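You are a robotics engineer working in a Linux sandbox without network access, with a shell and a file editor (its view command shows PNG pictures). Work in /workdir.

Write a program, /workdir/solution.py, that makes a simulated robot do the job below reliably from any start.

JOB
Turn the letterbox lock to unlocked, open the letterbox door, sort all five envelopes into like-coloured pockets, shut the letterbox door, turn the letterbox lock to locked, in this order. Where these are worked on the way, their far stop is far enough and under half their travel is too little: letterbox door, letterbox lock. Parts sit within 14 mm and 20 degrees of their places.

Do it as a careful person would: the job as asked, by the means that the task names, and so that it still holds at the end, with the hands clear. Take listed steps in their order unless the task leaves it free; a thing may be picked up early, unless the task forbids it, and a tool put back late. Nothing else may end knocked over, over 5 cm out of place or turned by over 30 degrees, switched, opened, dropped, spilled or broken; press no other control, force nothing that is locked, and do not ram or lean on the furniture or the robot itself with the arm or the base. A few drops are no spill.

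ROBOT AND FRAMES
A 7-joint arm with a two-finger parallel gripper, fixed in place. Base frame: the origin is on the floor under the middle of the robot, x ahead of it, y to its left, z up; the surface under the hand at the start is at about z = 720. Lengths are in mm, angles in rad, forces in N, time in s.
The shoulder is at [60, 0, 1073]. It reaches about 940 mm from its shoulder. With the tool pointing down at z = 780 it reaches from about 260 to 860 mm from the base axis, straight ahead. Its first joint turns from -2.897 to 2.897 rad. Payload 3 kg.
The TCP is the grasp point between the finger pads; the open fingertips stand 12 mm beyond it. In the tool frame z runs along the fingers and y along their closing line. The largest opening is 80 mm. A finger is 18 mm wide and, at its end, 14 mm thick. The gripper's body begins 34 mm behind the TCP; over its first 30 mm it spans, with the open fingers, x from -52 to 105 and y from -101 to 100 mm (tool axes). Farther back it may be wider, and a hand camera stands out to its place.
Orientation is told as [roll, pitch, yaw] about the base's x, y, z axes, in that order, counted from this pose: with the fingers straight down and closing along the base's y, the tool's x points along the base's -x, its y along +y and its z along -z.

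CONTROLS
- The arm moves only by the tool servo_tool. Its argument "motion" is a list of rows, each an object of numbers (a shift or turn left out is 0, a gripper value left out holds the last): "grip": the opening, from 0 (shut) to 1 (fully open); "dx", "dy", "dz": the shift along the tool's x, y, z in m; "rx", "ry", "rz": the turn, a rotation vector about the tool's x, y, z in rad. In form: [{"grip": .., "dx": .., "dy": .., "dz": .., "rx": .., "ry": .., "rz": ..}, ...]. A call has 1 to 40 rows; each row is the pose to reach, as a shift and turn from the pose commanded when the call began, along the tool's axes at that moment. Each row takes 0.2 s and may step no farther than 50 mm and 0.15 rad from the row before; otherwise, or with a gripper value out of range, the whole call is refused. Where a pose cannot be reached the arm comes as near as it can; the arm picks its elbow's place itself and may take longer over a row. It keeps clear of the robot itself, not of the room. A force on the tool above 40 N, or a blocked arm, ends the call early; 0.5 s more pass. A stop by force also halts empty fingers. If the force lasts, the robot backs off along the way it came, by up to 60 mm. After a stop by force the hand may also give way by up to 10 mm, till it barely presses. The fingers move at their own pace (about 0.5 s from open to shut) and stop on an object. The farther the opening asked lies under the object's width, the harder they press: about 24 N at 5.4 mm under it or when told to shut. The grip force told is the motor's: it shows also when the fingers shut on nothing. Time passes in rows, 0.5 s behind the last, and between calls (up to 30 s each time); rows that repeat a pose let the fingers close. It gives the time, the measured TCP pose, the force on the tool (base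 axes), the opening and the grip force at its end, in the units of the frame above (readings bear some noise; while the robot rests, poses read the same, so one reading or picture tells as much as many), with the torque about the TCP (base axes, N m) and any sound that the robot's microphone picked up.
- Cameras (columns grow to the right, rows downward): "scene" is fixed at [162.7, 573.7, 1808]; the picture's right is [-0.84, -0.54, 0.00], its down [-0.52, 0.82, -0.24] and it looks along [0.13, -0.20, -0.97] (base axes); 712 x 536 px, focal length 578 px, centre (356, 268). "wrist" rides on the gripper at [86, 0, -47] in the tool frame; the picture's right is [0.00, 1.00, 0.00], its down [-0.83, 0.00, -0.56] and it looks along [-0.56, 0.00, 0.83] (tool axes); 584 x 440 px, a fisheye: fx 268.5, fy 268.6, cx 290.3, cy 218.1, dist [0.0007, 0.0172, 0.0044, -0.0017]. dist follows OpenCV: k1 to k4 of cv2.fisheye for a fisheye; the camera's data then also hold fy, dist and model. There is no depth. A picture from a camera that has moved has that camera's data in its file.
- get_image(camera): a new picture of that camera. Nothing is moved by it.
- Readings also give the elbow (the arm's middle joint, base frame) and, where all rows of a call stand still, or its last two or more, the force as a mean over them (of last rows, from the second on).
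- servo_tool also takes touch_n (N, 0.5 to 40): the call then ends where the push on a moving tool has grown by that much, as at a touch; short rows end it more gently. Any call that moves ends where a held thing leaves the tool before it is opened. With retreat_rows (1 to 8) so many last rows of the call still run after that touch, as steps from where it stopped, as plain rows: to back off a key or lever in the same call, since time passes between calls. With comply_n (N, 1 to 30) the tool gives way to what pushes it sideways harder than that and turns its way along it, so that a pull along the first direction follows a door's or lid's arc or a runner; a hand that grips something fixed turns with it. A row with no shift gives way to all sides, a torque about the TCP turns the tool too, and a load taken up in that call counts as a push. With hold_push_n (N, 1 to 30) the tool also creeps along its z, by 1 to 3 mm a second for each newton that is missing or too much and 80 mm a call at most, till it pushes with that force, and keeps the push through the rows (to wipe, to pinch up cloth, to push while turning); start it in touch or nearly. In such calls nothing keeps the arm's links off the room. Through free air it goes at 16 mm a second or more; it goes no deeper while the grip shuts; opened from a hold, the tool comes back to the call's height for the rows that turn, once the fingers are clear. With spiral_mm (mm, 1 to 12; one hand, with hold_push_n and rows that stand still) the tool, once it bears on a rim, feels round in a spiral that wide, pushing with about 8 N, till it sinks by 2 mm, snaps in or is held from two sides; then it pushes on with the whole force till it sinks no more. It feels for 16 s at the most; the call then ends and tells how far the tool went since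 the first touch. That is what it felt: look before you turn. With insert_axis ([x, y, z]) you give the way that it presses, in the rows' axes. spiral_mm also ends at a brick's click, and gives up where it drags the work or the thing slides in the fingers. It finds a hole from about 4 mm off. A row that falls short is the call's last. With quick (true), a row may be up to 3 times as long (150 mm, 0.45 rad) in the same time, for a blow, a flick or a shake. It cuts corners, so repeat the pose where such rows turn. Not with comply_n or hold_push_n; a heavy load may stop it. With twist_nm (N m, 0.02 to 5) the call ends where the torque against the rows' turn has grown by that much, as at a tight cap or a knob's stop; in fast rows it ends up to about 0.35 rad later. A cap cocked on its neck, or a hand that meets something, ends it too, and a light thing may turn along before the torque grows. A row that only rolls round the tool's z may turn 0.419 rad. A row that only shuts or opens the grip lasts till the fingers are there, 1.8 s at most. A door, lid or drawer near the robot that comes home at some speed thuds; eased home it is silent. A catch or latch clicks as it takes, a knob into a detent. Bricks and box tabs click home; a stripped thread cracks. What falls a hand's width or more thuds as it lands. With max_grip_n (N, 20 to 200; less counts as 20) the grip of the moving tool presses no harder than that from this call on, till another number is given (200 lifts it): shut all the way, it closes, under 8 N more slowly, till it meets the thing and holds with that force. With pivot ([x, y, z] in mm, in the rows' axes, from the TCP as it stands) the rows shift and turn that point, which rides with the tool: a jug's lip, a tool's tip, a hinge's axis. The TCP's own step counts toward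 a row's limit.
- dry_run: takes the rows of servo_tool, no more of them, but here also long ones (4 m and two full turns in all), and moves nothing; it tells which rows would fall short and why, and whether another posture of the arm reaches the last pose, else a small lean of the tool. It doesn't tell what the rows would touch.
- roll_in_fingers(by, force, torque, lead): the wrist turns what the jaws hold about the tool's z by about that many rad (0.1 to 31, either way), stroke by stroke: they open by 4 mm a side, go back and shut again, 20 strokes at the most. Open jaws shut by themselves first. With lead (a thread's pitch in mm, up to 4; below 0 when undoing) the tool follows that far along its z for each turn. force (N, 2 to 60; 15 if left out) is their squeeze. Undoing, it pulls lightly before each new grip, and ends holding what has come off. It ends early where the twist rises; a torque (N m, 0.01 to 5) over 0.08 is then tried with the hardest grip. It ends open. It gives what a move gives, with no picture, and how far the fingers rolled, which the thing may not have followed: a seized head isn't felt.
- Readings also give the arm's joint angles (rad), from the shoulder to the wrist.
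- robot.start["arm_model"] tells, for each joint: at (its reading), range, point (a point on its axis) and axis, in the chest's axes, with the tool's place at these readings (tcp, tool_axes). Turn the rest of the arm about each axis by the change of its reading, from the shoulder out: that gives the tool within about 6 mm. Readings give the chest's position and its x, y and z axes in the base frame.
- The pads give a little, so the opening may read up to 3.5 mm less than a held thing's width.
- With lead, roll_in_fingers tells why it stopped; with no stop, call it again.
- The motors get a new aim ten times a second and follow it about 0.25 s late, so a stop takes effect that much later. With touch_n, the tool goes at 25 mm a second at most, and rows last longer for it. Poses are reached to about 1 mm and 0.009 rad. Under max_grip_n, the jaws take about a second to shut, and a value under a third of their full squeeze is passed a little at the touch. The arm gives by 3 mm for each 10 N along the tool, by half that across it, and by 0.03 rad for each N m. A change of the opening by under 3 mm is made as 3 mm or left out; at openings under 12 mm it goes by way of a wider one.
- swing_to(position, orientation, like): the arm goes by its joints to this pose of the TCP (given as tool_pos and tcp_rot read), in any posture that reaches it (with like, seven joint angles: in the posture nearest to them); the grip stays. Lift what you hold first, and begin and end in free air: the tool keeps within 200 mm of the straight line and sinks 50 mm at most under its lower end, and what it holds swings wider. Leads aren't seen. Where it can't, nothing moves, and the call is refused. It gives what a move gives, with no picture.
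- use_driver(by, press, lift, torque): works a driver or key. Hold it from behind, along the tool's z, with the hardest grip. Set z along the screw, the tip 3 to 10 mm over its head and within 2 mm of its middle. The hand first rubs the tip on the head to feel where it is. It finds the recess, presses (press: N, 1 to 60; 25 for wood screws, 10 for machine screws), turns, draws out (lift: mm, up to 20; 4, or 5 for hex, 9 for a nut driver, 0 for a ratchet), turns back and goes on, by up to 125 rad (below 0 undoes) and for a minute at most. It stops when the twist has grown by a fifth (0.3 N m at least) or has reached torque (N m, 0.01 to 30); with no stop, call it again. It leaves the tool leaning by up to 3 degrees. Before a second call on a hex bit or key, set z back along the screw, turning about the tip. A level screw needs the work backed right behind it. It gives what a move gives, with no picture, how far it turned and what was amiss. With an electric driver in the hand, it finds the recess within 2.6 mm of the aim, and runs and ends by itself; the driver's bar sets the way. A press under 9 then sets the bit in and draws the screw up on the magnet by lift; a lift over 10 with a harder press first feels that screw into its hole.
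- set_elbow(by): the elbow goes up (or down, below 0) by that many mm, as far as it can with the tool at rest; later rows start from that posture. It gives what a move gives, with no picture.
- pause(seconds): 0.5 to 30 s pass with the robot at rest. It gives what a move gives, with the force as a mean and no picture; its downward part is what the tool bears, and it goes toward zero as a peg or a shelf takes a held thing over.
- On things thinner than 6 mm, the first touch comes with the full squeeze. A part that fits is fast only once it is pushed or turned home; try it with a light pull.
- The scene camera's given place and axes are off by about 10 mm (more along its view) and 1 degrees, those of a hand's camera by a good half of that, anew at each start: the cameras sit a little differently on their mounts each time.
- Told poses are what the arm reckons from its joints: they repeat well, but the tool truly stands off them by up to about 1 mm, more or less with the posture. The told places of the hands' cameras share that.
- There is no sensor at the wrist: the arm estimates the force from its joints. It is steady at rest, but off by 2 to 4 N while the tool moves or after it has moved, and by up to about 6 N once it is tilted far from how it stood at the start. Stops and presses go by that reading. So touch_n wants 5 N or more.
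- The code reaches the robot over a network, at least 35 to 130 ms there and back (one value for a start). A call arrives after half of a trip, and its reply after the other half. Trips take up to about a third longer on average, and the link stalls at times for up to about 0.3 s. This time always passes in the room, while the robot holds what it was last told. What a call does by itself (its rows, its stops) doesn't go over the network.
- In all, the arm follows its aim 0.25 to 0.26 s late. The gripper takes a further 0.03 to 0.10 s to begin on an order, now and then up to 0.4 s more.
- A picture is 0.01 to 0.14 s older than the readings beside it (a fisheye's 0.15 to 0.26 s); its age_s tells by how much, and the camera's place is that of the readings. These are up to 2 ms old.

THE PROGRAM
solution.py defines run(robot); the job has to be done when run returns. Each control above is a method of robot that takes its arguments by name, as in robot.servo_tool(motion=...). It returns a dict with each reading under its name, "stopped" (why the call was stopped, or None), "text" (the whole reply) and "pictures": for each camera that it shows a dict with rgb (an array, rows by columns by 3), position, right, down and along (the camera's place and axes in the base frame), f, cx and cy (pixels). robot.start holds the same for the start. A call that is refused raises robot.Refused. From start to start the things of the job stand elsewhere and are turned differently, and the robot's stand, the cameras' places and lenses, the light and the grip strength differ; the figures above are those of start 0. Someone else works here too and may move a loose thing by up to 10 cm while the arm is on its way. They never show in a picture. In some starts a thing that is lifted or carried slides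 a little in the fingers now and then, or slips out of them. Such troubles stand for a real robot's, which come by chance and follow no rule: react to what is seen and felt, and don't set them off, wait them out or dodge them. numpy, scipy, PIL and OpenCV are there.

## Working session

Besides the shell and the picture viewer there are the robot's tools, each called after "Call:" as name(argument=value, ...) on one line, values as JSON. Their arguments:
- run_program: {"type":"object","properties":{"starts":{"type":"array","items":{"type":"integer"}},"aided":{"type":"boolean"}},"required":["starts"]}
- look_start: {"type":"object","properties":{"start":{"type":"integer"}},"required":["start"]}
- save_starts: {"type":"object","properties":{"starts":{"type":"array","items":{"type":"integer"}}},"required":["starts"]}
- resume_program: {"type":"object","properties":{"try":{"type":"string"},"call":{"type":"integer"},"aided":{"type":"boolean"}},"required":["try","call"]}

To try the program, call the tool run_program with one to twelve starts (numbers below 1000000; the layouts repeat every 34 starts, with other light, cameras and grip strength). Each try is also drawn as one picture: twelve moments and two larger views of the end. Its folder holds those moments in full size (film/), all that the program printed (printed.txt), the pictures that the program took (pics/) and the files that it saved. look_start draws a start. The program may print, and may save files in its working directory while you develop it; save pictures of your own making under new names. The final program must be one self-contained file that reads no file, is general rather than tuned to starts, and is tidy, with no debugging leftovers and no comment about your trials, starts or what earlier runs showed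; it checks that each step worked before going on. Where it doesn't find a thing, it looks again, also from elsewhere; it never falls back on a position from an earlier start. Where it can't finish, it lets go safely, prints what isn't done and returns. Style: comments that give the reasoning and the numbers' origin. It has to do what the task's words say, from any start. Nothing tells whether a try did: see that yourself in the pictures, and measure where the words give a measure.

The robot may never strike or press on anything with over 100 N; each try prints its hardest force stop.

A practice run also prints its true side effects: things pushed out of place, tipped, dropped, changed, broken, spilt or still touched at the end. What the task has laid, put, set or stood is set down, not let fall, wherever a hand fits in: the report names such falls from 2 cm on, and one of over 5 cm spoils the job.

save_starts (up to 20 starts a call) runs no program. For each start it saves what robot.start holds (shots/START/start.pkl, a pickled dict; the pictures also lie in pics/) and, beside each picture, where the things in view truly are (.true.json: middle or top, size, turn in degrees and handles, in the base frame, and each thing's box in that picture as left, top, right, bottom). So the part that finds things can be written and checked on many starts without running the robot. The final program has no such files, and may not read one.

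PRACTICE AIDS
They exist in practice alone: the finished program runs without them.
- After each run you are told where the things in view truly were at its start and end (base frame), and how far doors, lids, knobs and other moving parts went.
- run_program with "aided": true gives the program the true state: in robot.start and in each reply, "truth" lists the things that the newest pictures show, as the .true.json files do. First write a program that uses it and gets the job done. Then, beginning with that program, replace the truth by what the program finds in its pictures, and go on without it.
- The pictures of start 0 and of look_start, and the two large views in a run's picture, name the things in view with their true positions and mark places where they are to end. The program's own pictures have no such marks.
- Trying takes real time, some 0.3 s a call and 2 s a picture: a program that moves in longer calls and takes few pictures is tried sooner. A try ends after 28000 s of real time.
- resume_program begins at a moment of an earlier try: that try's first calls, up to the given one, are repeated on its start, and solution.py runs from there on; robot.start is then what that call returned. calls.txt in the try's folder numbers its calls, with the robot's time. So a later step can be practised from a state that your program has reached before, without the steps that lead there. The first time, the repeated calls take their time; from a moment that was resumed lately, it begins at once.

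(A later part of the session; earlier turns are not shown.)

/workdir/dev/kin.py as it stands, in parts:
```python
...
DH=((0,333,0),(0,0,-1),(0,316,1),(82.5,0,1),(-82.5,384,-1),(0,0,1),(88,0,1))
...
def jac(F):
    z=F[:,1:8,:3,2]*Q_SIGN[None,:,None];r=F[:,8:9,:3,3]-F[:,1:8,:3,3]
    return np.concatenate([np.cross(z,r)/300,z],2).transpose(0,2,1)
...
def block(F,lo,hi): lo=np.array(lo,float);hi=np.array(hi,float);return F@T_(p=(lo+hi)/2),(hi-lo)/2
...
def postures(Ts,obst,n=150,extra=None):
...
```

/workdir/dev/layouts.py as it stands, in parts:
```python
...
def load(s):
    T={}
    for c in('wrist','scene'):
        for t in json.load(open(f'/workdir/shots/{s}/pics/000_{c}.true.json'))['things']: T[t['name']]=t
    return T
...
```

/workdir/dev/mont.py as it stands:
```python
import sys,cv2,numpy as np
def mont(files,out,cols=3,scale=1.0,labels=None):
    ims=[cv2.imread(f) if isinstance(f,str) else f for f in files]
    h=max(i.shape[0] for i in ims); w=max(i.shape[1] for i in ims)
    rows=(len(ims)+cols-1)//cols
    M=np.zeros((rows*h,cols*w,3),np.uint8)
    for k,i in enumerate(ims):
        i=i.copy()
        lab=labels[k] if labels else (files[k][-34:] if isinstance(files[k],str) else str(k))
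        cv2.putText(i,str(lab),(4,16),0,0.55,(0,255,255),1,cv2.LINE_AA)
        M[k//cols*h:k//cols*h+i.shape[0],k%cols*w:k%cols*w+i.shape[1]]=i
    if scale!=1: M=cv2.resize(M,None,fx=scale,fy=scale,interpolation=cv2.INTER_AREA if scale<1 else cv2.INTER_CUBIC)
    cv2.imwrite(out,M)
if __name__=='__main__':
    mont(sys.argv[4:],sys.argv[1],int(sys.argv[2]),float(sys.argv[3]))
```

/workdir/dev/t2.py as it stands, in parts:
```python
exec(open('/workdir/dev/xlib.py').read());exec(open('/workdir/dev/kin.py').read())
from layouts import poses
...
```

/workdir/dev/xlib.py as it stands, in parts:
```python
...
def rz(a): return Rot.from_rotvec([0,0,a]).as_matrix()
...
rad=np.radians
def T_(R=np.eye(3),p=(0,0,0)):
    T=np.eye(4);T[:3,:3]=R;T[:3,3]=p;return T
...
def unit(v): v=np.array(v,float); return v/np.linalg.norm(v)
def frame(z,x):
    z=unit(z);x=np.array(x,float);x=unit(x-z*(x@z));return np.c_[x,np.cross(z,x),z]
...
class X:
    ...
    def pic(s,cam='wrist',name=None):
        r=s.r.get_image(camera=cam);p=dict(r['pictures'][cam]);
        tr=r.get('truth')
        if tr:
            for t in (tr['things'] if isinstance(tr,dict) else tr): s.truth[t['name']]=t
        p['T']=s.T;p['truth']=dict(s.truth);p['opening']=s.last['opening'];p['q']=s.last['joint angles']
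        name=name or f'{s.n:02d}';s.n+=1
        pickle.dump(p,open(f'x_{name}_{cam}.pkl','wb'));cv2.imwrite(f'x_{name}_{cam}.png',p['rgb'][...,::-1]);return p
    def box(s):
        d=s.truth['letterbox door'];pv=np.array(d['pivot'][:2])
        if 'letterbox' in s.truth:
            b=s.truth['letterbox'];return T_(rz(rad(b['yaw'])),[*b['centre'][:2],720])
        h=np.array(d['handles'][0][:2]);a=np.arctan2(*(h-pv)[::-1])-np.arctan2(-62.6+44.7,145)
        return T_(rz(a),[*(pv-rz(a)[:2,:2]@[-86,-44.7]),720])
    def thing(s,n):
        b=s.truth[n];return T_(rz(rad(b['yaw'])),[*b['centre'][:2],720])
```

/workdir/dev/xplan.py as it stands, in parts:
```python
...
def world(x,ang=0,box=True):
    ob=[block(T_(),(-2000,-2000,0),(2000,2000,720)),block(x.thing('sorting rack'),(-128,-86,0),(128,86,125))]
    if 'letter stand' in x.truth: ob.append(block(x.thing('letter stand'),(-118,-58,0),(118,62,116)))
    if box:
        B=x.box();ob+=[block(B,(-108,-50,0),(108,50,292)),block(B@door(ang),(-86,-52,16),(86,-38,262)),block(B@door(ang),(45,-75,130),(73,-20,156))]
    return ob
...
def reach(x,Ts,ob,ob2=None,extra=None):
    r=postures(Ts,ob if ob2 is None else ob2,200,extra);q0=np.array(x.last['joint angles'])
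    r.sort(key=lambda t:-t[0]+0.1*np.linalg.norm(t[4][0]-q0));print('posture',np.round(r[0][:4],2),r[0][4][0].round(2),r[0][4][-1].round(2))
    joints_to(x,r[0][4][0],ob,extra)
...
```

View /workdir/dev/m2.png

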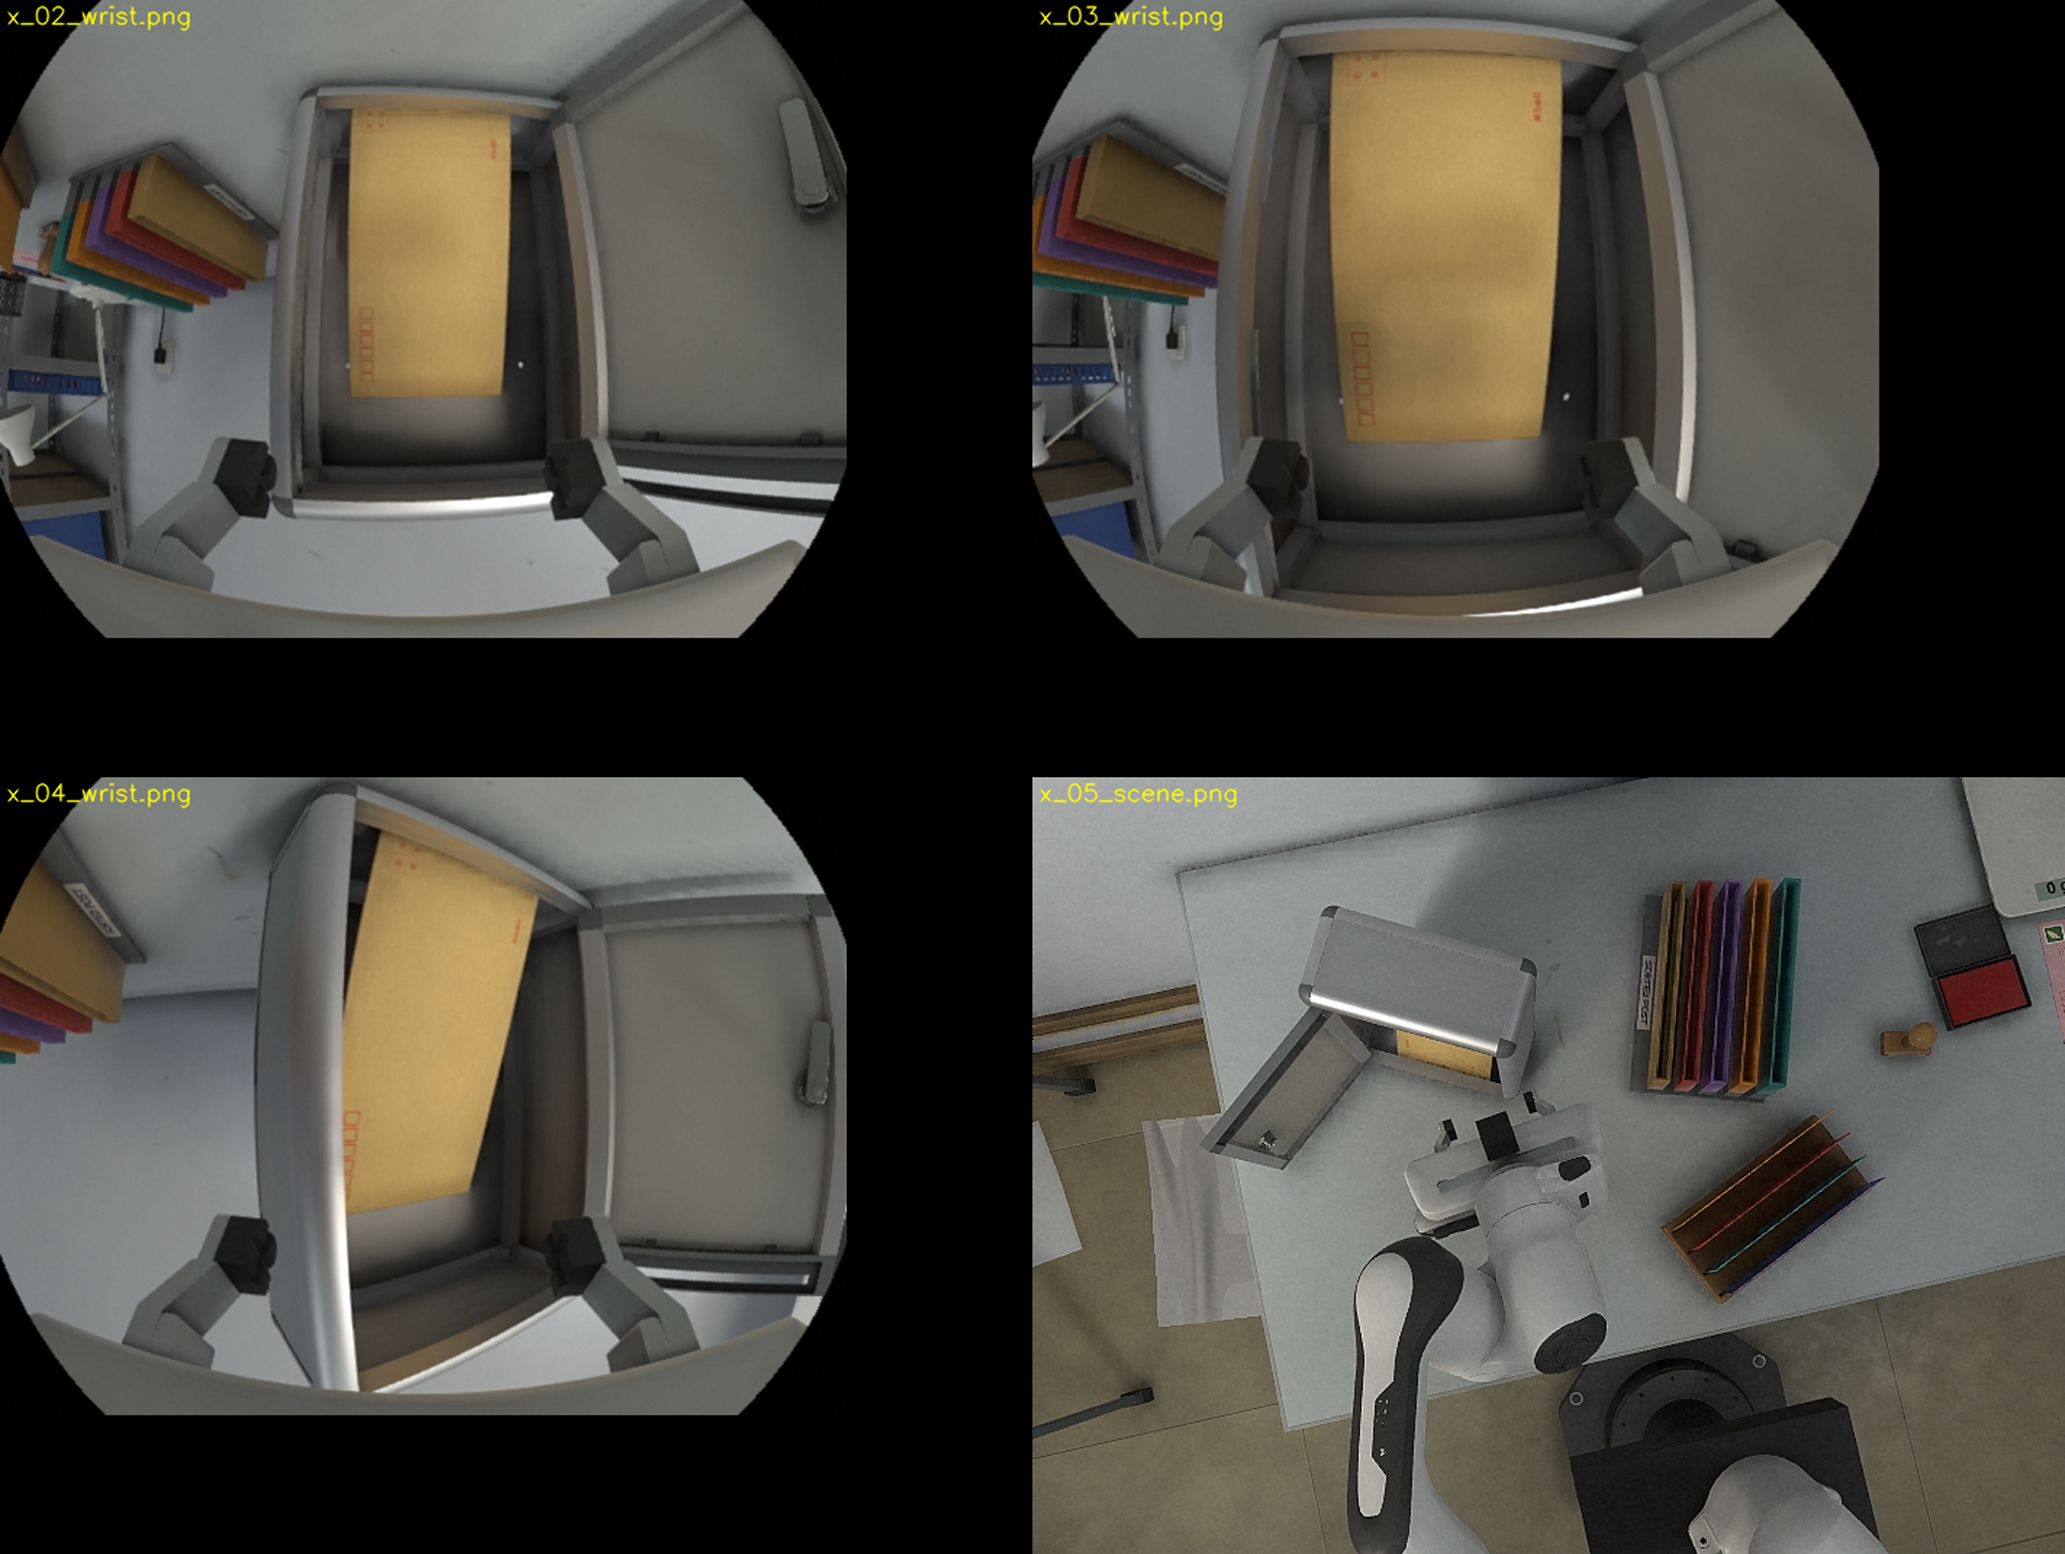

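```bash
cd /workdir
cat > dev/e5.py <<'E'
def look(eye,at,up):
    # tool pose whose camera sits at eye and looks at 'at'
    al=unit(np.array(at,float)-eye);dn=-unit(np.array(up,float)-al*(al@up));rt=np.cross(dn,al)
    C=T_(np.c_[rt,dn,al],eye);M=T_(np.c_[[0,1,0],[-.8275,0,-.5615],[-.5615,0,.8275]],[86,0,-47])
    return C@np.linalg.inv(M)
def run(robot):
    x=X(robot);B=x.box();Rk=x.thing('sorting rack');ob=world(x)
    def view(F,eye,at,up):
        T=F@look(eye,at,up)
        if postures([T],ob) and postures([T],ob)[0][1]>15: reach(x,[T],ob);x.pic()
        else: print('skip',eye)
    view(B,[0,-230,170],[0,-50,110],[0,0,-1])
    view(B,[-90,-200,230],[0,-50,130],[0,0,-1])
    view(B,[100,-200,230],[0,-50,130],[0,0,-1])
    view(B,[20,-200,200],[0,-50,140],[1,0,0])
    view(B,[-20,-200,200],[0,-50,140],[-1,0,0])
    view(B,[60,-170,330],[0,-50,160],[0,0,-1])
    view(B,[0,-260,330],[0,-50,200],[0,0,1])
    for e,u in(([0,0,300],[1,0,0]),([0,0,300],[-1,0,0]),([0,0,300],[0,1,0]),([0,0,300],[0,-1,0]),([-210,0,260],[-1,0,0]),([210,0,260],[1,0,0]),([0,-190,240],[0,-1,0]),([0,190,240],[0,1,0])):
        view(Rk,e,[0,0,90],u)
    S=x.thing('letter stand')
    for e,u in(([0,0,300],[1,0,0]),([0,0,300],[-1,0,0]),([-230,0,230],[-1,0,0]),([230,0,230],[1,0,0]),([0,-150,240],[0,-1,0]),([0,150,240],[0,-1,0])):
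        view(S,e,[0,0,70],u)
    # hand against the scene camera, in its picture's middle
    c=robot.start['pictures']['scene'];p=c['position']+330*c['along']
    for k,(zz,xx) in enumerate(((c['right'],c['along']),(c['right'],c['down']),(c['right'],-c['along']),(-c['right'],c['along']),(-c['right'],c['down']),(-c['right'],-c['down']),(c['down'],c['right']),(-c['down'],c['right']),(c['down'],c['along']),(-c['down'],c['along']),(-c['along'],c['right']),(-c['along'],c['down']))):
        T=T_(frame(zz,xx),p)@T_(p=(0,0,50))
        r=postures([T],ob)
        if r and r[0][1]>25 and r[0][2]>0.2:
            try: reach(x,[T],ob+[block(T_(p=c['position']),(-90,-90,-70),(90,90,100))]);x.pic('scene')
            except Exception as e: print('fail',e)
E
cat dev/xlib.py dev/kin.py dev/xplan.py dev/e5.py > solution.py
```

```text
(no output)
```

Call:
run_program(starts=[32], aided=true)

```text
start 32: the program ran to its end; ended at 149 s after 110 calls; force stops 0; side effects: none; picture: runs/008_start32/film.png
truly, at the start (base frame, mm): letterbox door middle [677.0, 274.0, 858.0], turned to 0.0 degrees (shut 0.0, open 112.0); sorting rack middle [697.0, -77.0, 776.0], turned 162.0 degrees; brown envelope middle [721.0, 246.0, 832.0], turned 156.0 degrees; red envelope middle [437.0, -80.0, 781.0], turned -66.0 degrees; purple envelope middle [379.0, -106.0, 781.0], turned -66.0 degrees; orange envelope middle [466.0, -67.0, 781.0], turned -66.0 degrees; teal envelope middle [408.0, -93.0, 781.0], turned -66.0 degrees; black key middle [645.0, 224.0, 863.0], turned -24.0 degrees; letterbox middle [717.0, 256.0, 866.0], turned -114.0 degrees
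truly, at the end (base frame, mm): letterbox door middle [677.0, 274.0, 858.0], turned to 0.0 degrees (shut 0.0, open 112.0); sorting rack middle [697.0, -77.0, 776.0], turned 162.0 degrees; purple envelope middle [379.0, -106.0, 781.0], turned -66.0 degrees; teal envelope middle [408.0, -93.0, 781.0], turned -66.0 degrees
truly, parts that move: letterbox door turns from 0 (shut) to 112 (open) degrees: 0 at the start, 0 to 0 on the way, 0 at the end; letterbox lock turns from 0 (shut) to 90 (open) degrees: 0 at the start, 0 to 0 on the way, 0 at the end
, 0.648, -0.211] stop None 
swing t 128.3 p [534.7, 174.3, 1521.6] F [5.8, -0.8, -0.1] M [0.22, 0.12, -0.24] op 80.0 0.0 q [-0.658, -0.799, 0.637, 2.114, -0.688, 0.108, -0.454] stop None 
posture [ 2.89 63.45  0.55  0.18] [-0.37  1.17  2.12  0.91  0.41  2.16 -0.82] [-0.37  1.17  2.12  0.91  0.41  2.16 -0.82]
swing t 130.4 p [607.4, 356.6, 1347.1] F [4.1, -2.4, -1.0] M [0.29, 0.21, 0.09] op 80.0 0.1 q [-0.499, -0.12, 1.082, 1.71, -0.356, 0.803, -0.552] stop None 
   joint error 0.06259883229457719
swing t 132.2 p [436.4, 466.0, 1378.9] F [2.7, 0.5, -2.4] M [0.16, 0.2, 0.31] op 80.0 0.1 q [-0.478, 0.499, 1.616, 1.325, 0.073, 1.468, -0.71] stop None 
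swing t 134.6 p [438.1, 195.9, 1513.5] F [1.9, 4.1, -0.9] M [-0.12, 0.2, 0.55] op 80.0 0.0 q [-0.407, 0.695, 1.213, 0.831, 1.196, 2.457, -1.101] stop None 
   joint error 0.9026388011482416
posture [  3.   126.69   0.46   0.29] [-1.2  -1.27  0.88  2.03  1.29  0.36 -0.31] [-1.2  -1.27  0.88  2.03  1.29  0.36 -0.31]
swing t 136.7 p [430.7, 380.0, 1538.6] F [2.5, 1.2, -2.6] M [0.27, 0.15, 0.32] op 80.0 0.0 q [-0.648, 0.045, 1.086, 1.225, 1.218, 1.759, -0.838] stop None 
swing t 138.5 p [559.7, 352.2, 1477.3] F [4.8, -0.7, -1.3] M [0.34, 0.26, 0.32] op 80.0 0.1 q [-0.874, -0.565, 0.984, 1.634, 1.19, 1.018, -0.56] stop None 
   joint error 0.06653561562601973
swing t 141.4 p [535.6, 173.8, 1521.3] F [8.2, -3.1, -1.0] M [0.17, -0.12, 0.02] op 80.0 0.1 q [-0.862, -0.539, 1.114, 1.522, 2.342, -0.574, -1.941] stop None 
   joint error 1.6263734524898257
posture [  3.   140.86   0.41   0.52] [-0.98  1.31  2.12  2.04  1.99  1.24  0.15] [-0.98  1.31  2.12  2.04  1.99  1.24  0.15]
swing t 143.5 p [683.1, 280.6, 1334.8] F [5.7, -3.8, -2.5] M [0.53, -0.1, 0.54] op 80.0 0.0 q [-0.855, 0.037, 1.382, 1.714, 2.192, 0.058, -1.169] stop None 
   joint error 0.07374747962757855
fail it found no way there; nothing moved
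posture [ 3.   95.72  0.66  0.5 ] [-1.16  1.02  2.05  2.07  2.2   1.5  -1.29] [-1.16  1.02  2.05  2.07  2.2   1.5  -1.29]
swing t 145.2 p [652.6, 362.1, 1328.0] F [9.3, -0.6, -3.8] M [0.51, -0.25, 0.7] op 80.0 0.0 q [-0.965, 0.335, 1.597, 1.841, 2.213, 0.559, -1.203] stop None 
swing t 146.8 p [575.9, 345.4, 1439.3] F [8.3, 2.1, -4.9] M [0.71, -0.51, 0.4] op 80.0 0.1 q [-1.063, 0.696, 1.831, 1.957, 2.194, 1.012, -1.251] stop None 
swing t 148.4 p [482.3, 186.1, 1567.3] F [6.9, 1.1, -1.8] M [0.23, -0.5, -0.01] op 80.0 0.1 q [-1.258, 0.878, 2.046, 2.093, 2.311, 1.614, -1.223] stop None 
   joint error 0.13982665754907153
```

```bash
cd /workdir/runs/008_start32; grep -B1 -e "joint error" -e skip printed.txt | cut -c1-170 | head -30;  python3 ../../dev/mont.py ../../dev/m2.png 6 0.56 x_*_wrist.png; python3 ../../dev/mont.py ../../dev/m1.png 4 0.66 x_*_scene.png
```

```text
swing t 11.5 p [565.4, 381.7, 849.1] F [2.9, -1.6, -0.3] M [0.13, 0.31, 0.02] op 80.0 0.0 q [1.607, 0.82, -0.901, 2.04, 0.068, 0.407, 0.18] stop None 
   joint error 0.06263384930858329
--
swing t 19.6 p [588.9, 274.2, 890.1] F [5.5, -2.2, -2.0] M [0.17, 0.04, 0.1] op 80.0 0.0 q [1.166, 0.422, -0.588, 2.292, -2.482, 0.698, -1.504] stop None 
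skip [60, -170, 330]
--
swing t 23.0 p [525.5, 341.5, 965.8] F [5.7, -3.0, -1.4] M [0.05, 0.0, -0.06] op 80.0 0.0 q [1.356, 0.452, -0.391, 2.204, -1.642, 1.388, -0.49] stop None 
skip [0, 0, 300]
--
swing t 25.8 p [650.2, 113.9, 1163.1] F [3.5, -0.7, -1.2] M [-0.01, 0.22, -0.22] op 80.0 0.1 q [1.435, -0.187, -1.0, 2.224, -1.698, 1.051, -1.129] stop None 
   joint error 0.09490099401226715
--
swing t 38.5 p [683.3, -119.2, 933.4] F [1.9, 1.5, -0.2] M [-0.08, 0.15, 0.12] op 80.0 0.0 q [1.89, -0.78, -2.079, 1.902, -0.094, 0.808, 1.614] stop None 
skip [-210, 0, 260]
--
swing t 43.6 p [633.9, -113.3, 1087.6] F [1.5, -0.5, -0.2] M [0.21, 0.23, -0.16] op 80.0 0.0 q [1.239, -0.063, -1.349, 2.119, -0.527, 0.848, 1.194] stop None 
   joint error 0.07288102050712308
--
swing t 50.4 p [581.9, -296.0, 1205.4] F [1.9, 0.5, 0.4] M [-0.04, 0.27, 0.0] op 80.0 0.2 q [1.108, -0.089, -1.55, 1.773, -0.204, 1.194, 0.504] stop None 
   joint error 0.14032967742488123
--
swing t 55.2 p [668.2, -166.7, 941.4] F [2.7, 0.3, 1.8] M [-0.09, 0.24, 0.12] op 80.0 0.1 q [1.763, -0.906, -1.902, 1.854, -0.651, 1.002, -1.187] stop None 
skip [0, 0, 300]
--
swing t 60.2 p [436.9, -129.2, 932.9] F [3.0, 0.1, -1.8] M [0.12, 0.24, 0.18] op 80.0 0.1 q [1.492, -0.112, -1.972, 2.389, 0.288, 1.199, 0.524] stop None 
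   joint error 0.11649857372941708
skip [-230, 0, 230]
--
swing t 74.1 p [365.5, -111.8, 924.6] F [1.8, 0.0, -1.0] M [0.01, 0.12, 0.11] op 80.0 0.1 q [1.635, 1.236, -1.854, 2.875, 1.339, 1.335, -1.689] stop None 
skip [0, 150, 240]
```

View /workdir/dev/m2.png

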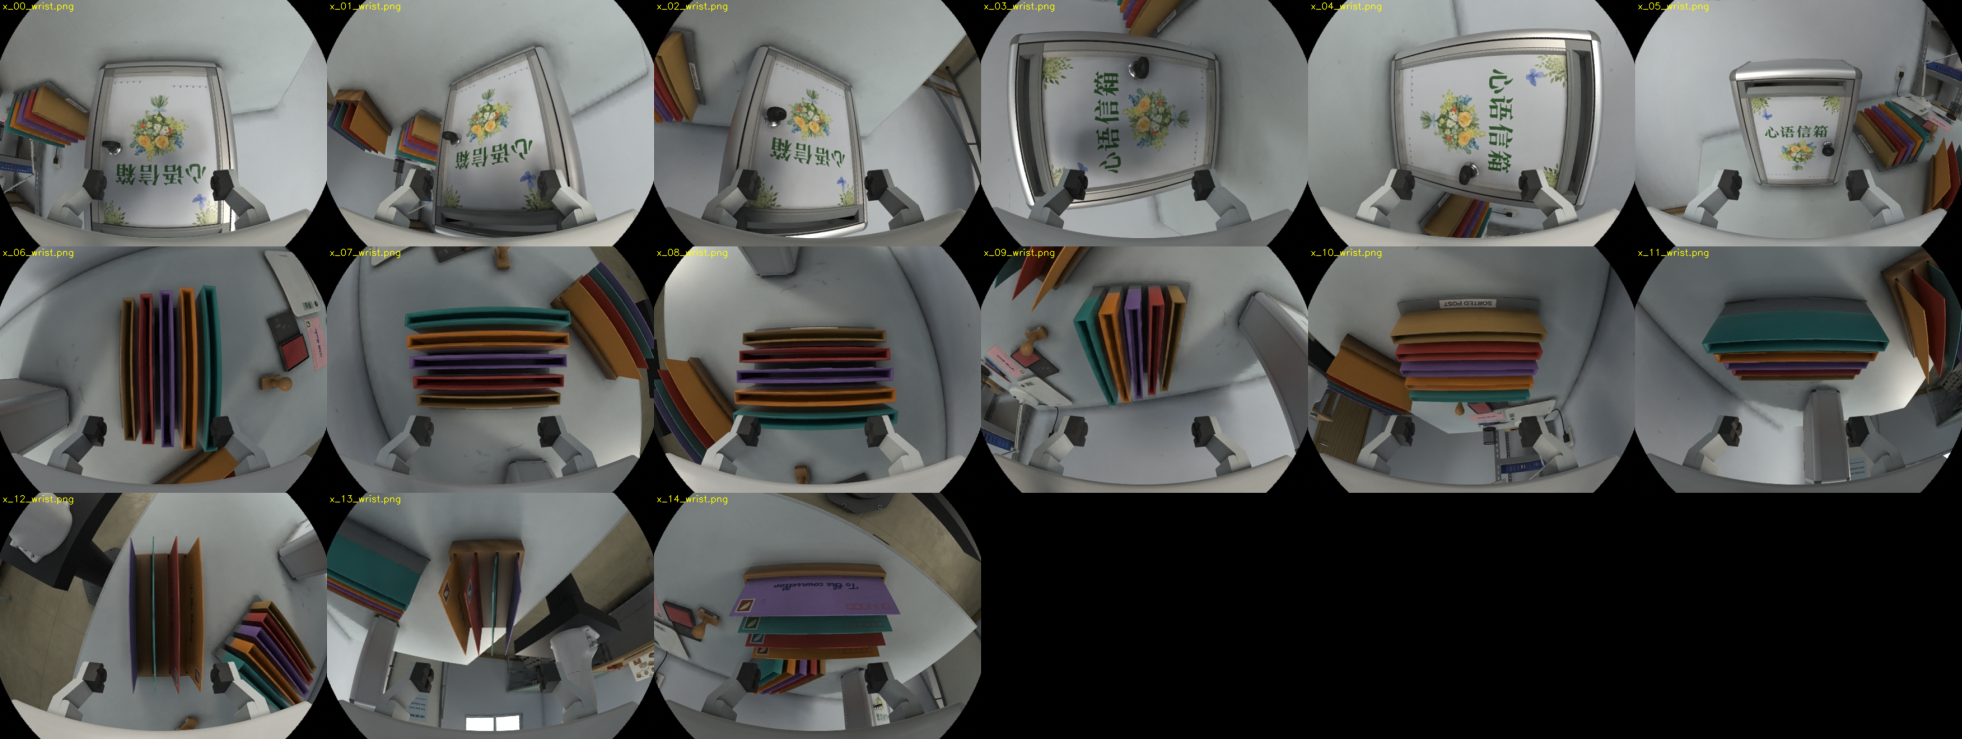

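View /workdir/dev/m1.png

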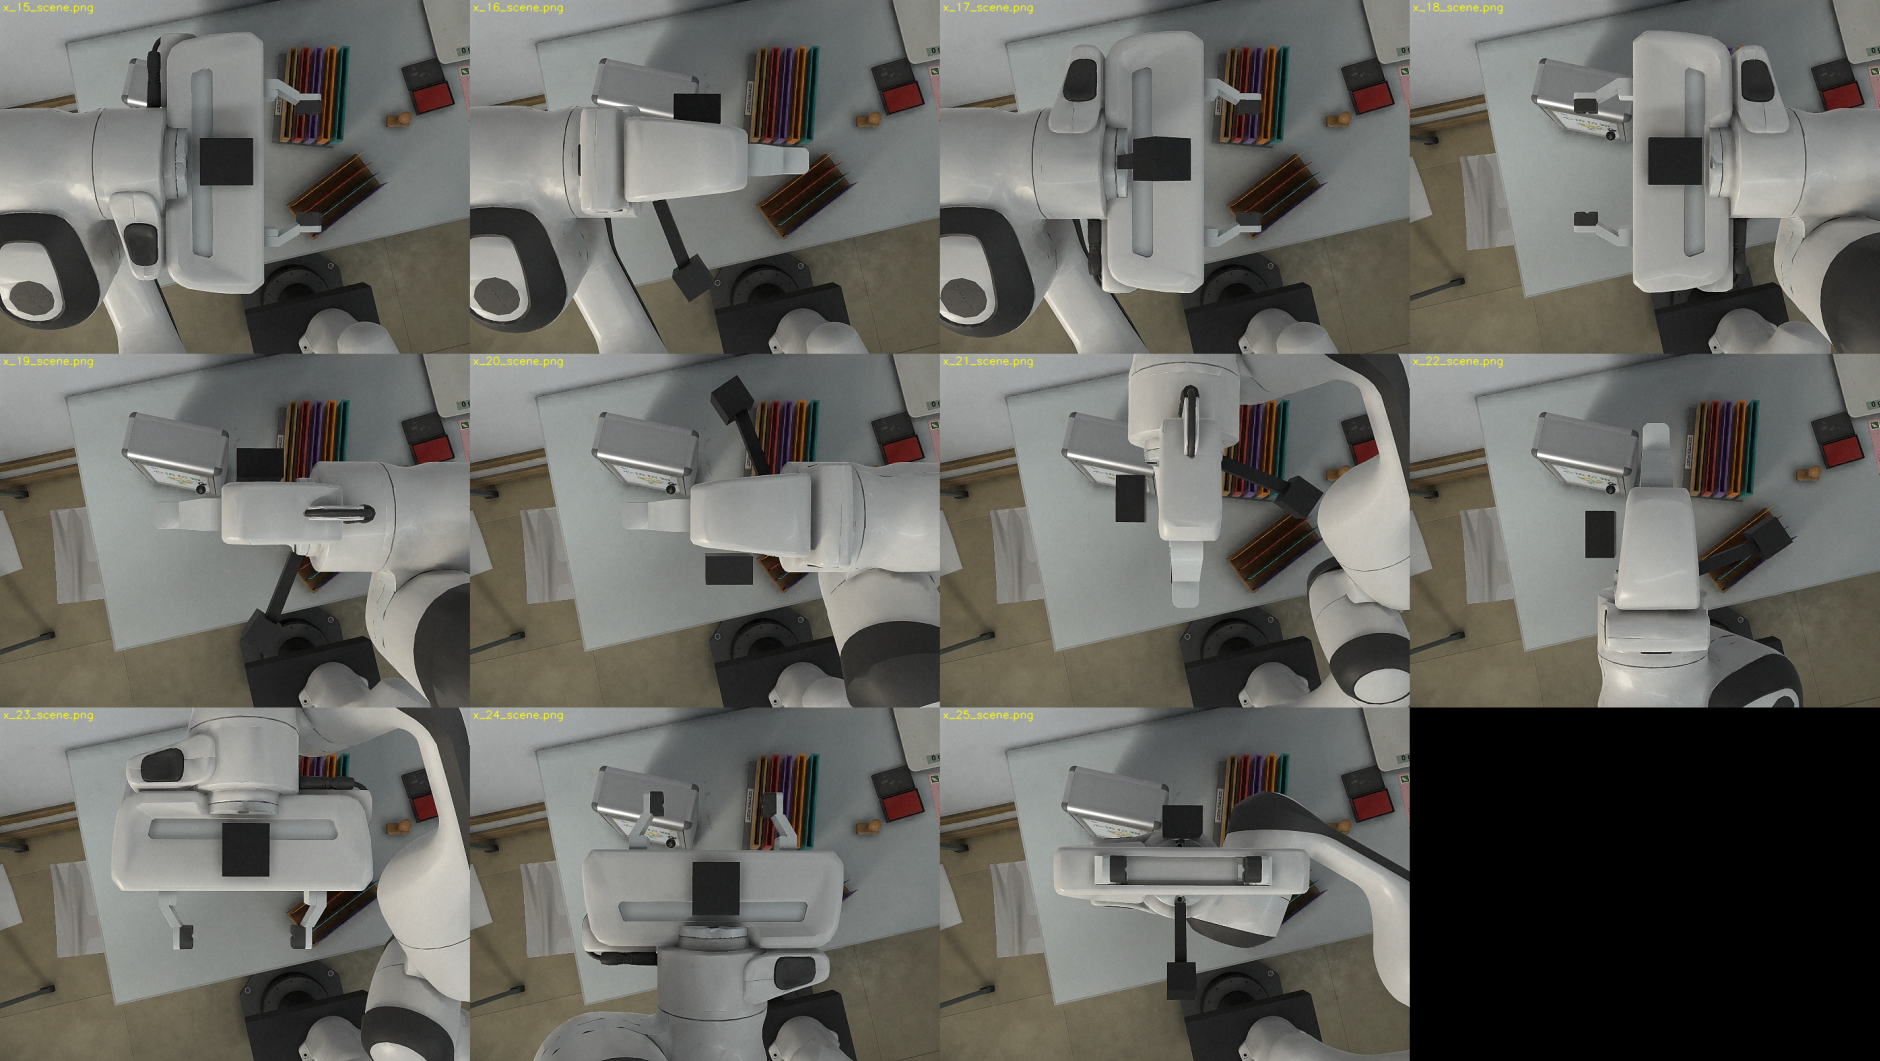

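```bash
cd /workdir; cat > dev/vis.py <<'E'
exec(open('/workdir/dev/xlib.py').read())
from scipy.optimize import least_squares
from mont import mont
np.set_printoptions(precision=2,suppress=True,linewidth=200)
L=lambda f:pickle.load(open(f,'rb'))
def camT(p,cal=None):
    C=T_(np.c_[p['right'],p['down'],p['along']],p['position'])
    return C if cal is None else C@T_(Rot.from_rotvec(cal[3:6]).as_matrix(),cal[:3])
def proj(p,P,cal=None):
    C=camT(p,cal);v=(P-C[:3,3])@C[:3,:3]
    if 'dist' not in p: return np.stack([p['f']*v[...,0]/v[...,2]+p['cx'],p['f']*v[...,1]/v[...,2]+p['cy']],-1)
    r=np.hypot(v[...,0],v[...,1])+1e-9;t=np.arctan2(r,v[...,2]);k=p['dist'];t2=t*t
    s=t*(1+t2*(k[0]+t2*(k[1]+t2*(k[2]+t2*k[3]))))/r
    return np.stack([p['f']*v[...,0]*s+p['cx'],p['fy']*v[...,1]*s+p['cy']],-1)
def ray(p,uv,cal=None):
    uv=np.asarray(uv,float);x=(uv[...,0]-p['cx'])/p['f'];y=(uv[...,1]-p['cy'])/p.get('fy',p['f']);C=camT(p,cal)
    if 'dist' not in p: v=np.stack([x,y,np.ones_like(x)],-1)
    else:
        r=np.hypot(x,y)+1e-12;t=r.copy();k=p['dist']
        for _ in range(8): t2=t*t;t=r/(1+t2*(k[0]+t2*(k[1]+t2*(k[2]+t2*k[3]))))
        v=np.stack([x/r*np.sin(t),y/r*np.sin(t),np.cos(t)],-1)
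    v=v/np.linalg.norm(v,axis=-1,keepdims=True);return C[:3,3],v@C[:3,:3].T
def ap(T,P): return np.asarray(P,float)@T[:3,:3].T+T[:3,3]
def rect(p,F,ur,vr,res,cal=None):
    # plane z=0 of F ; image row 0 = v max
    u=np.arange(ur[0],ur[1],res);v=np.arange(vr[1],vr[0],-res);U,V=np.meshgrid(u,v)
    uv=proj(p,ap(F,np.stack([U,V,0*U],-1)),cal).astype(np.float32)
    return cv2.remap(p['rgb'][...,::-1],uv[...,0],uv[...,1],cv2.INTER_CUBIC)
def grid(im,ur,vr,res,step=10,gain=1):
    im=np.clip(im.astype(float)*gain,0,255).astype(np.uint8);o=im.copy()
    for u in range(int(np.ceil(ur[0]/step))*step,int(ur[1]),step):
        c=int(round((u-ur[0])/res));cv2.line(o,(c,0),(c,9999),(0,255,255) if u%(5*step)==0 else (255,255,0),1)
        if u%(2*step)==0: cv2.putText(im,str(u),(c-8,im.shape[0]-3),0,0.35,(0,0,255),1);cv2.putText(o,str(u),(c-8,im.shape[0]-3),0,0.35,(0,0,255),1)
    for v in range(int(np.ceil(vr[0]/step))*step,int(vr[1]),step):
        r=int(round((vr[1]-v)/res));cv2.line(o,(0,r),(9999,r),(0,255,255) if v%(5*step)==0 else (255,255,0),1)
        if v%(2*step)==0: cv2.putText(im,str(v),(0,r+4),0,0.35,(0,0,255),1);cv2.putText(o,str(v),(0,r+4),0,0.35,(0,0,255),1)
    return cv2.addWeighted(im,0.75,o,0.25,0)
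def rg(p,F,ur,vr,res,cal=None,gain=1,step=10): return grid(rect(p,F,ur,vr,res,cal),ur,vr,res,step,gain)
XZ=lambda y:T_(np.c_[[1,0,0],[0,0,1],[0,-1,0]],[0,y,0])
YZ=lambda x:T_(np.c_[[0,1,0],[0,0,1],[1,0,0]],[x,0,0])
XY=lambda z:T_(p=[0,0,z])
E
cat > dev/t3.py <<'E'
exec(open('/workdir/dev/vis.py').read())
d='/workdir/runs/008_start32/'
ps=[L(d+f'x_{i:02d}_wrist.pkl') for i in range(6)]
B=T_(rz(rad(-114)),[717,256,720])
sift=cv2.SIFT_create();fs=[]
ur,vr,res=(-75,75),(30,240),0.4
for p in ps:
    im=rect(p,B@XZ(-46),ur,vr,res);k,de=sift.detectAndCompute(cv2.cvtColor(im,cv2.COLOR_BGR2GRAY),None)
    xy=np.array([q.pt for q in k]);P=np.c_[ur[0]+xy[:,0]*res,np.full(len(xy),-46),vr[1]-xy[:,1]*res];fs.append((P,de,proj(p,ap(B,P))))
M=[]
for i in range(6):
    for j in range(i):
        for m,n in cv2.BFMatcher().knnMatch(fs[i][1],fs[j][1],2):
            a,b=fs[i][0][m.queryIdx],fs[j][0][m.trainIdx]
            if m.distance<0.7*n.distance and np.linalg.norm(a-b)<20 and np.linalg.norm(a[[0,2]]-[59,143])>22: M.append((i,j,*fs[i][2][m.queryIdx],*fs[j][2][m.trainIdx]))
M=np.array(M);print(len(M))
def hit(i,uv,v):
    o,dd=ray(ps[i],uv,v);Bi=np.linalg.inv(B@T_(rz(v[7])));o=ap(Bi,o);dd=dd@Bi[:3,:3].T;return o+dd*((v[6]-o[1])/dd[:,1])[:,None]
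def res_(v):
    out=[]
    for i in range(6):
        for j in range(i):
            m=M[(M[:,0]==i)&(M[:,1]==j)]
            if len(m): out.append((hit(i,m[:,2:4],v)-hit(j,m[:,4:6],v))[:,[0,2]].ravel())
    return np.concatenate(out)
r=least_squares(res_,[0,0,0,0,0,0,-46,0],loss='soft_l1',f_scale=0.3,x_scale=[1,1,1,.005,.005,.005,1,.005]);v=r.x
print(v[:3],np.degrees(v[3:6]),v[6],np.degrees(v[7]),np.median(np.abs(r.fun)),np.median(np.abs(res_(np.array([0,0,0,0,0,0,-46,0.])))))
print(np.sqrt(np.diag(np.linalg.inv(r.jac.T@r.jac)))*0.3)
np.save('/workdir/dev/cal32.npy',v)
Bc=B@T_(rz(v[7]))
a=[rg(ps[i],Bc@XZ(v[6]),(-120,120),(-10,300),0.33,v) for i in(0,3)]
h=[rg(p,p['T']@F,(-115,115),(-130,25),0.33) for p,F in((L(d+'x_15_scene.pkl'),YZ(0)),(L(d+'x_16_scene.pkl'),XZ(0)))]
cv2.imwrite('/workdir/dev/m1.png',np.hstack([*a,np.vstack(h)[:a[0].shape[0]]]))
E
cd dev; python3 t3.py
```

```text
2392
[ 3.27 -3.11 -6.36] [-0.72  0.19  0.9 ] -47.548181443108675 -0.22367969164502155 0.22987262925644814 3.0821832007009906
[0.04 0.04 0.09 0.   0.   0.   0.02 0.  ]
```

View /workdir/dev/m1.png

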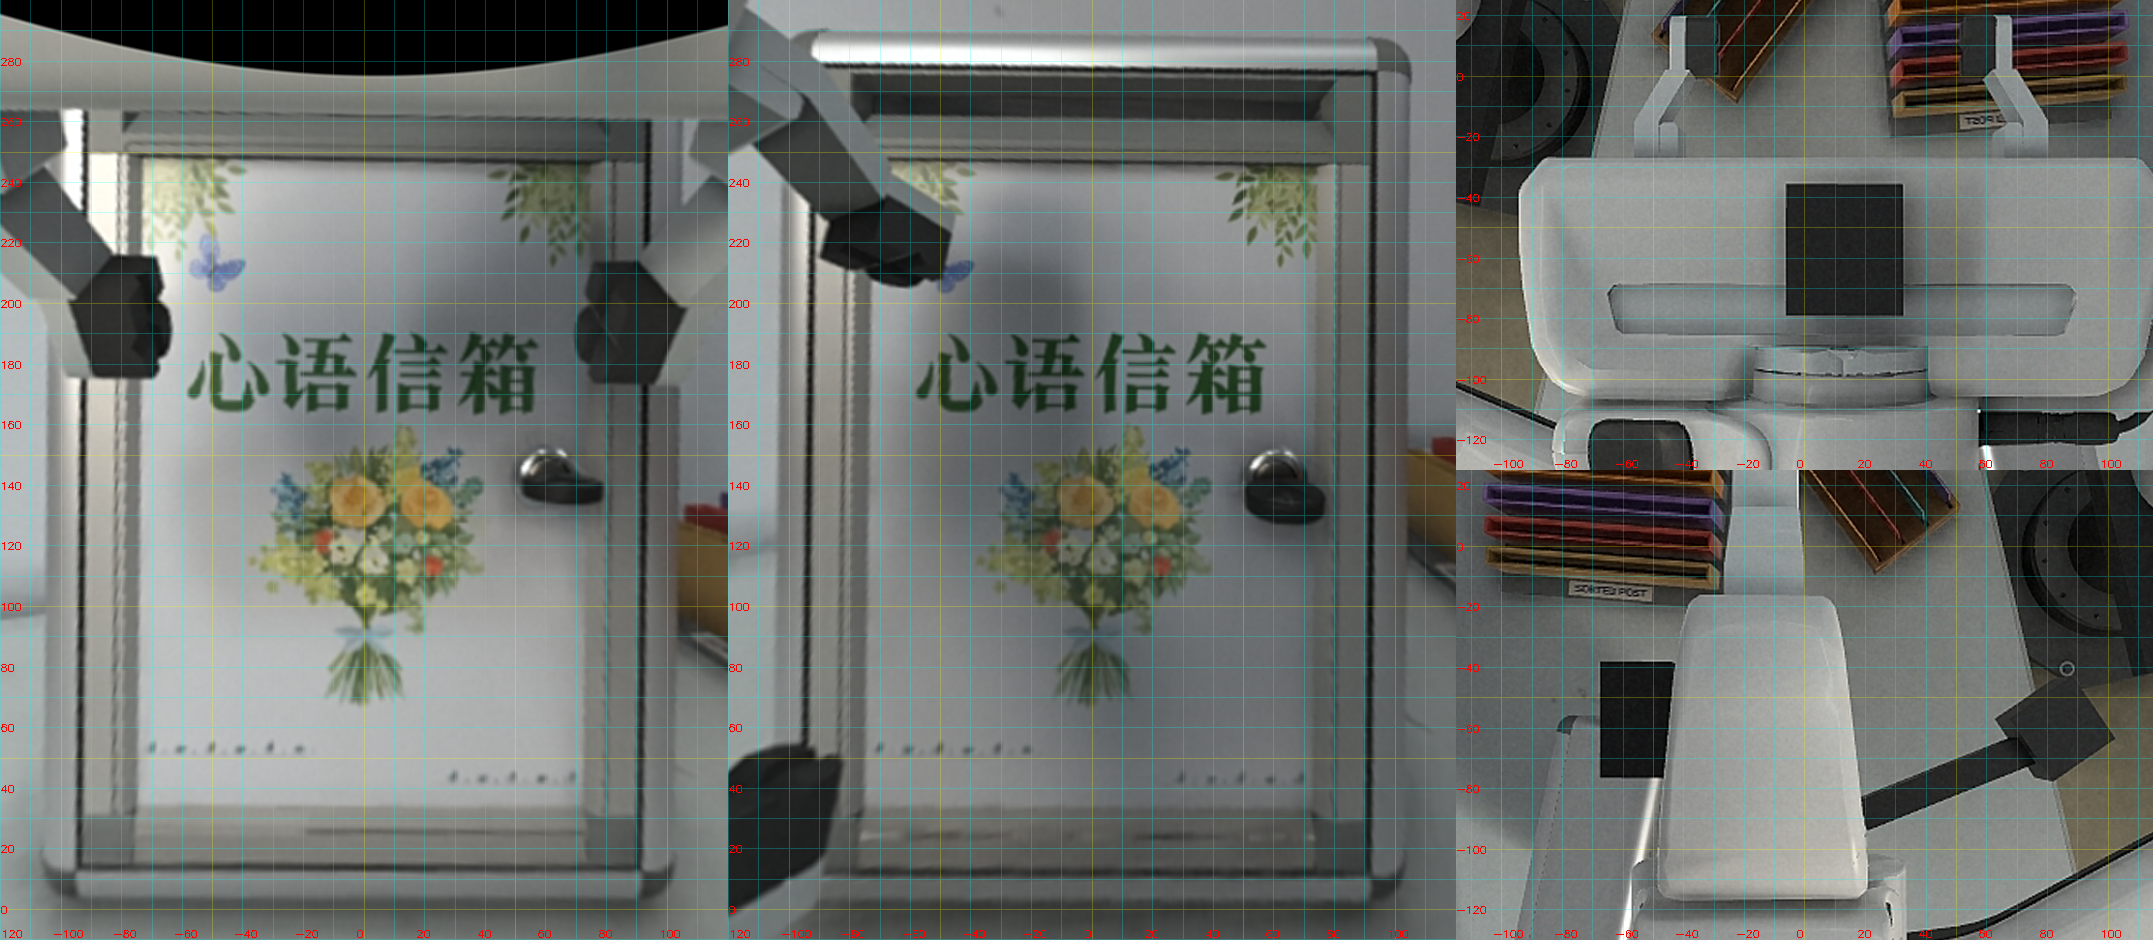

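```bash
cd /workdir; cat > dev/t4.py <<'E'
exec(open('/workdir/dev/vis.py').read())
v=np.load('/workdir/dev/cal32.npy')
d='/workdir/runs/007_start32/'
B=T_(rz(rad(-118)),[711,258,720])
p2,p3,p4=[L(d+f'x_{i:02d}_wrist.pkl') for i in(2,3,4)]
En=T_(np.c_[[1,0,0],[0,.342,.94],[0,-.94,.342]],[0,-33,4])
a=[rg(p2,B@XZ(-36),(-120,120),(-10,300),0.45,v,1.5),rg(p2,B@XZ(47),(-120,120),(-10,300),0.45,v,2),rg(p2,B@En,(-120,120),(-10,300),0.45,v,1.),rg(p4,B@YZ(-93),(-70,70),(-10,300),0.45,v,2.)]
cv2.imwrite('/workdir/dev/m1.png',np.hstack(a))
d='/workdir/runs/008_start32/';R=T_(rz(rad(162)),[697,-77,720])
P={i:L(d+f'x_{i:02d}_wrist.pkl') for i in range(6,15)}
a=[rg(P[9],R@YZ(122),(-100,100),(-10,130),0.25,v,1.6),rg(P[7],R@XY(96),(-135,135),(-70,70),0.25,v,1.6)]
b=[rg(P[10],R@XZ(-66),(-140,140),(-10,130),0.25,v,1.6),rg(P[13],T_(rz(rad(-66)),[419,-88,720])@YZ(110),(-95,95),(-10,130),0.25,v,1.6)]
cv2.imwrite('/workdir/dev/m2.png',np.vstack([np.hstack(a),np.hstack(b)]))
E
cd dev; python3 t4.py
```

```text
(no output)
```

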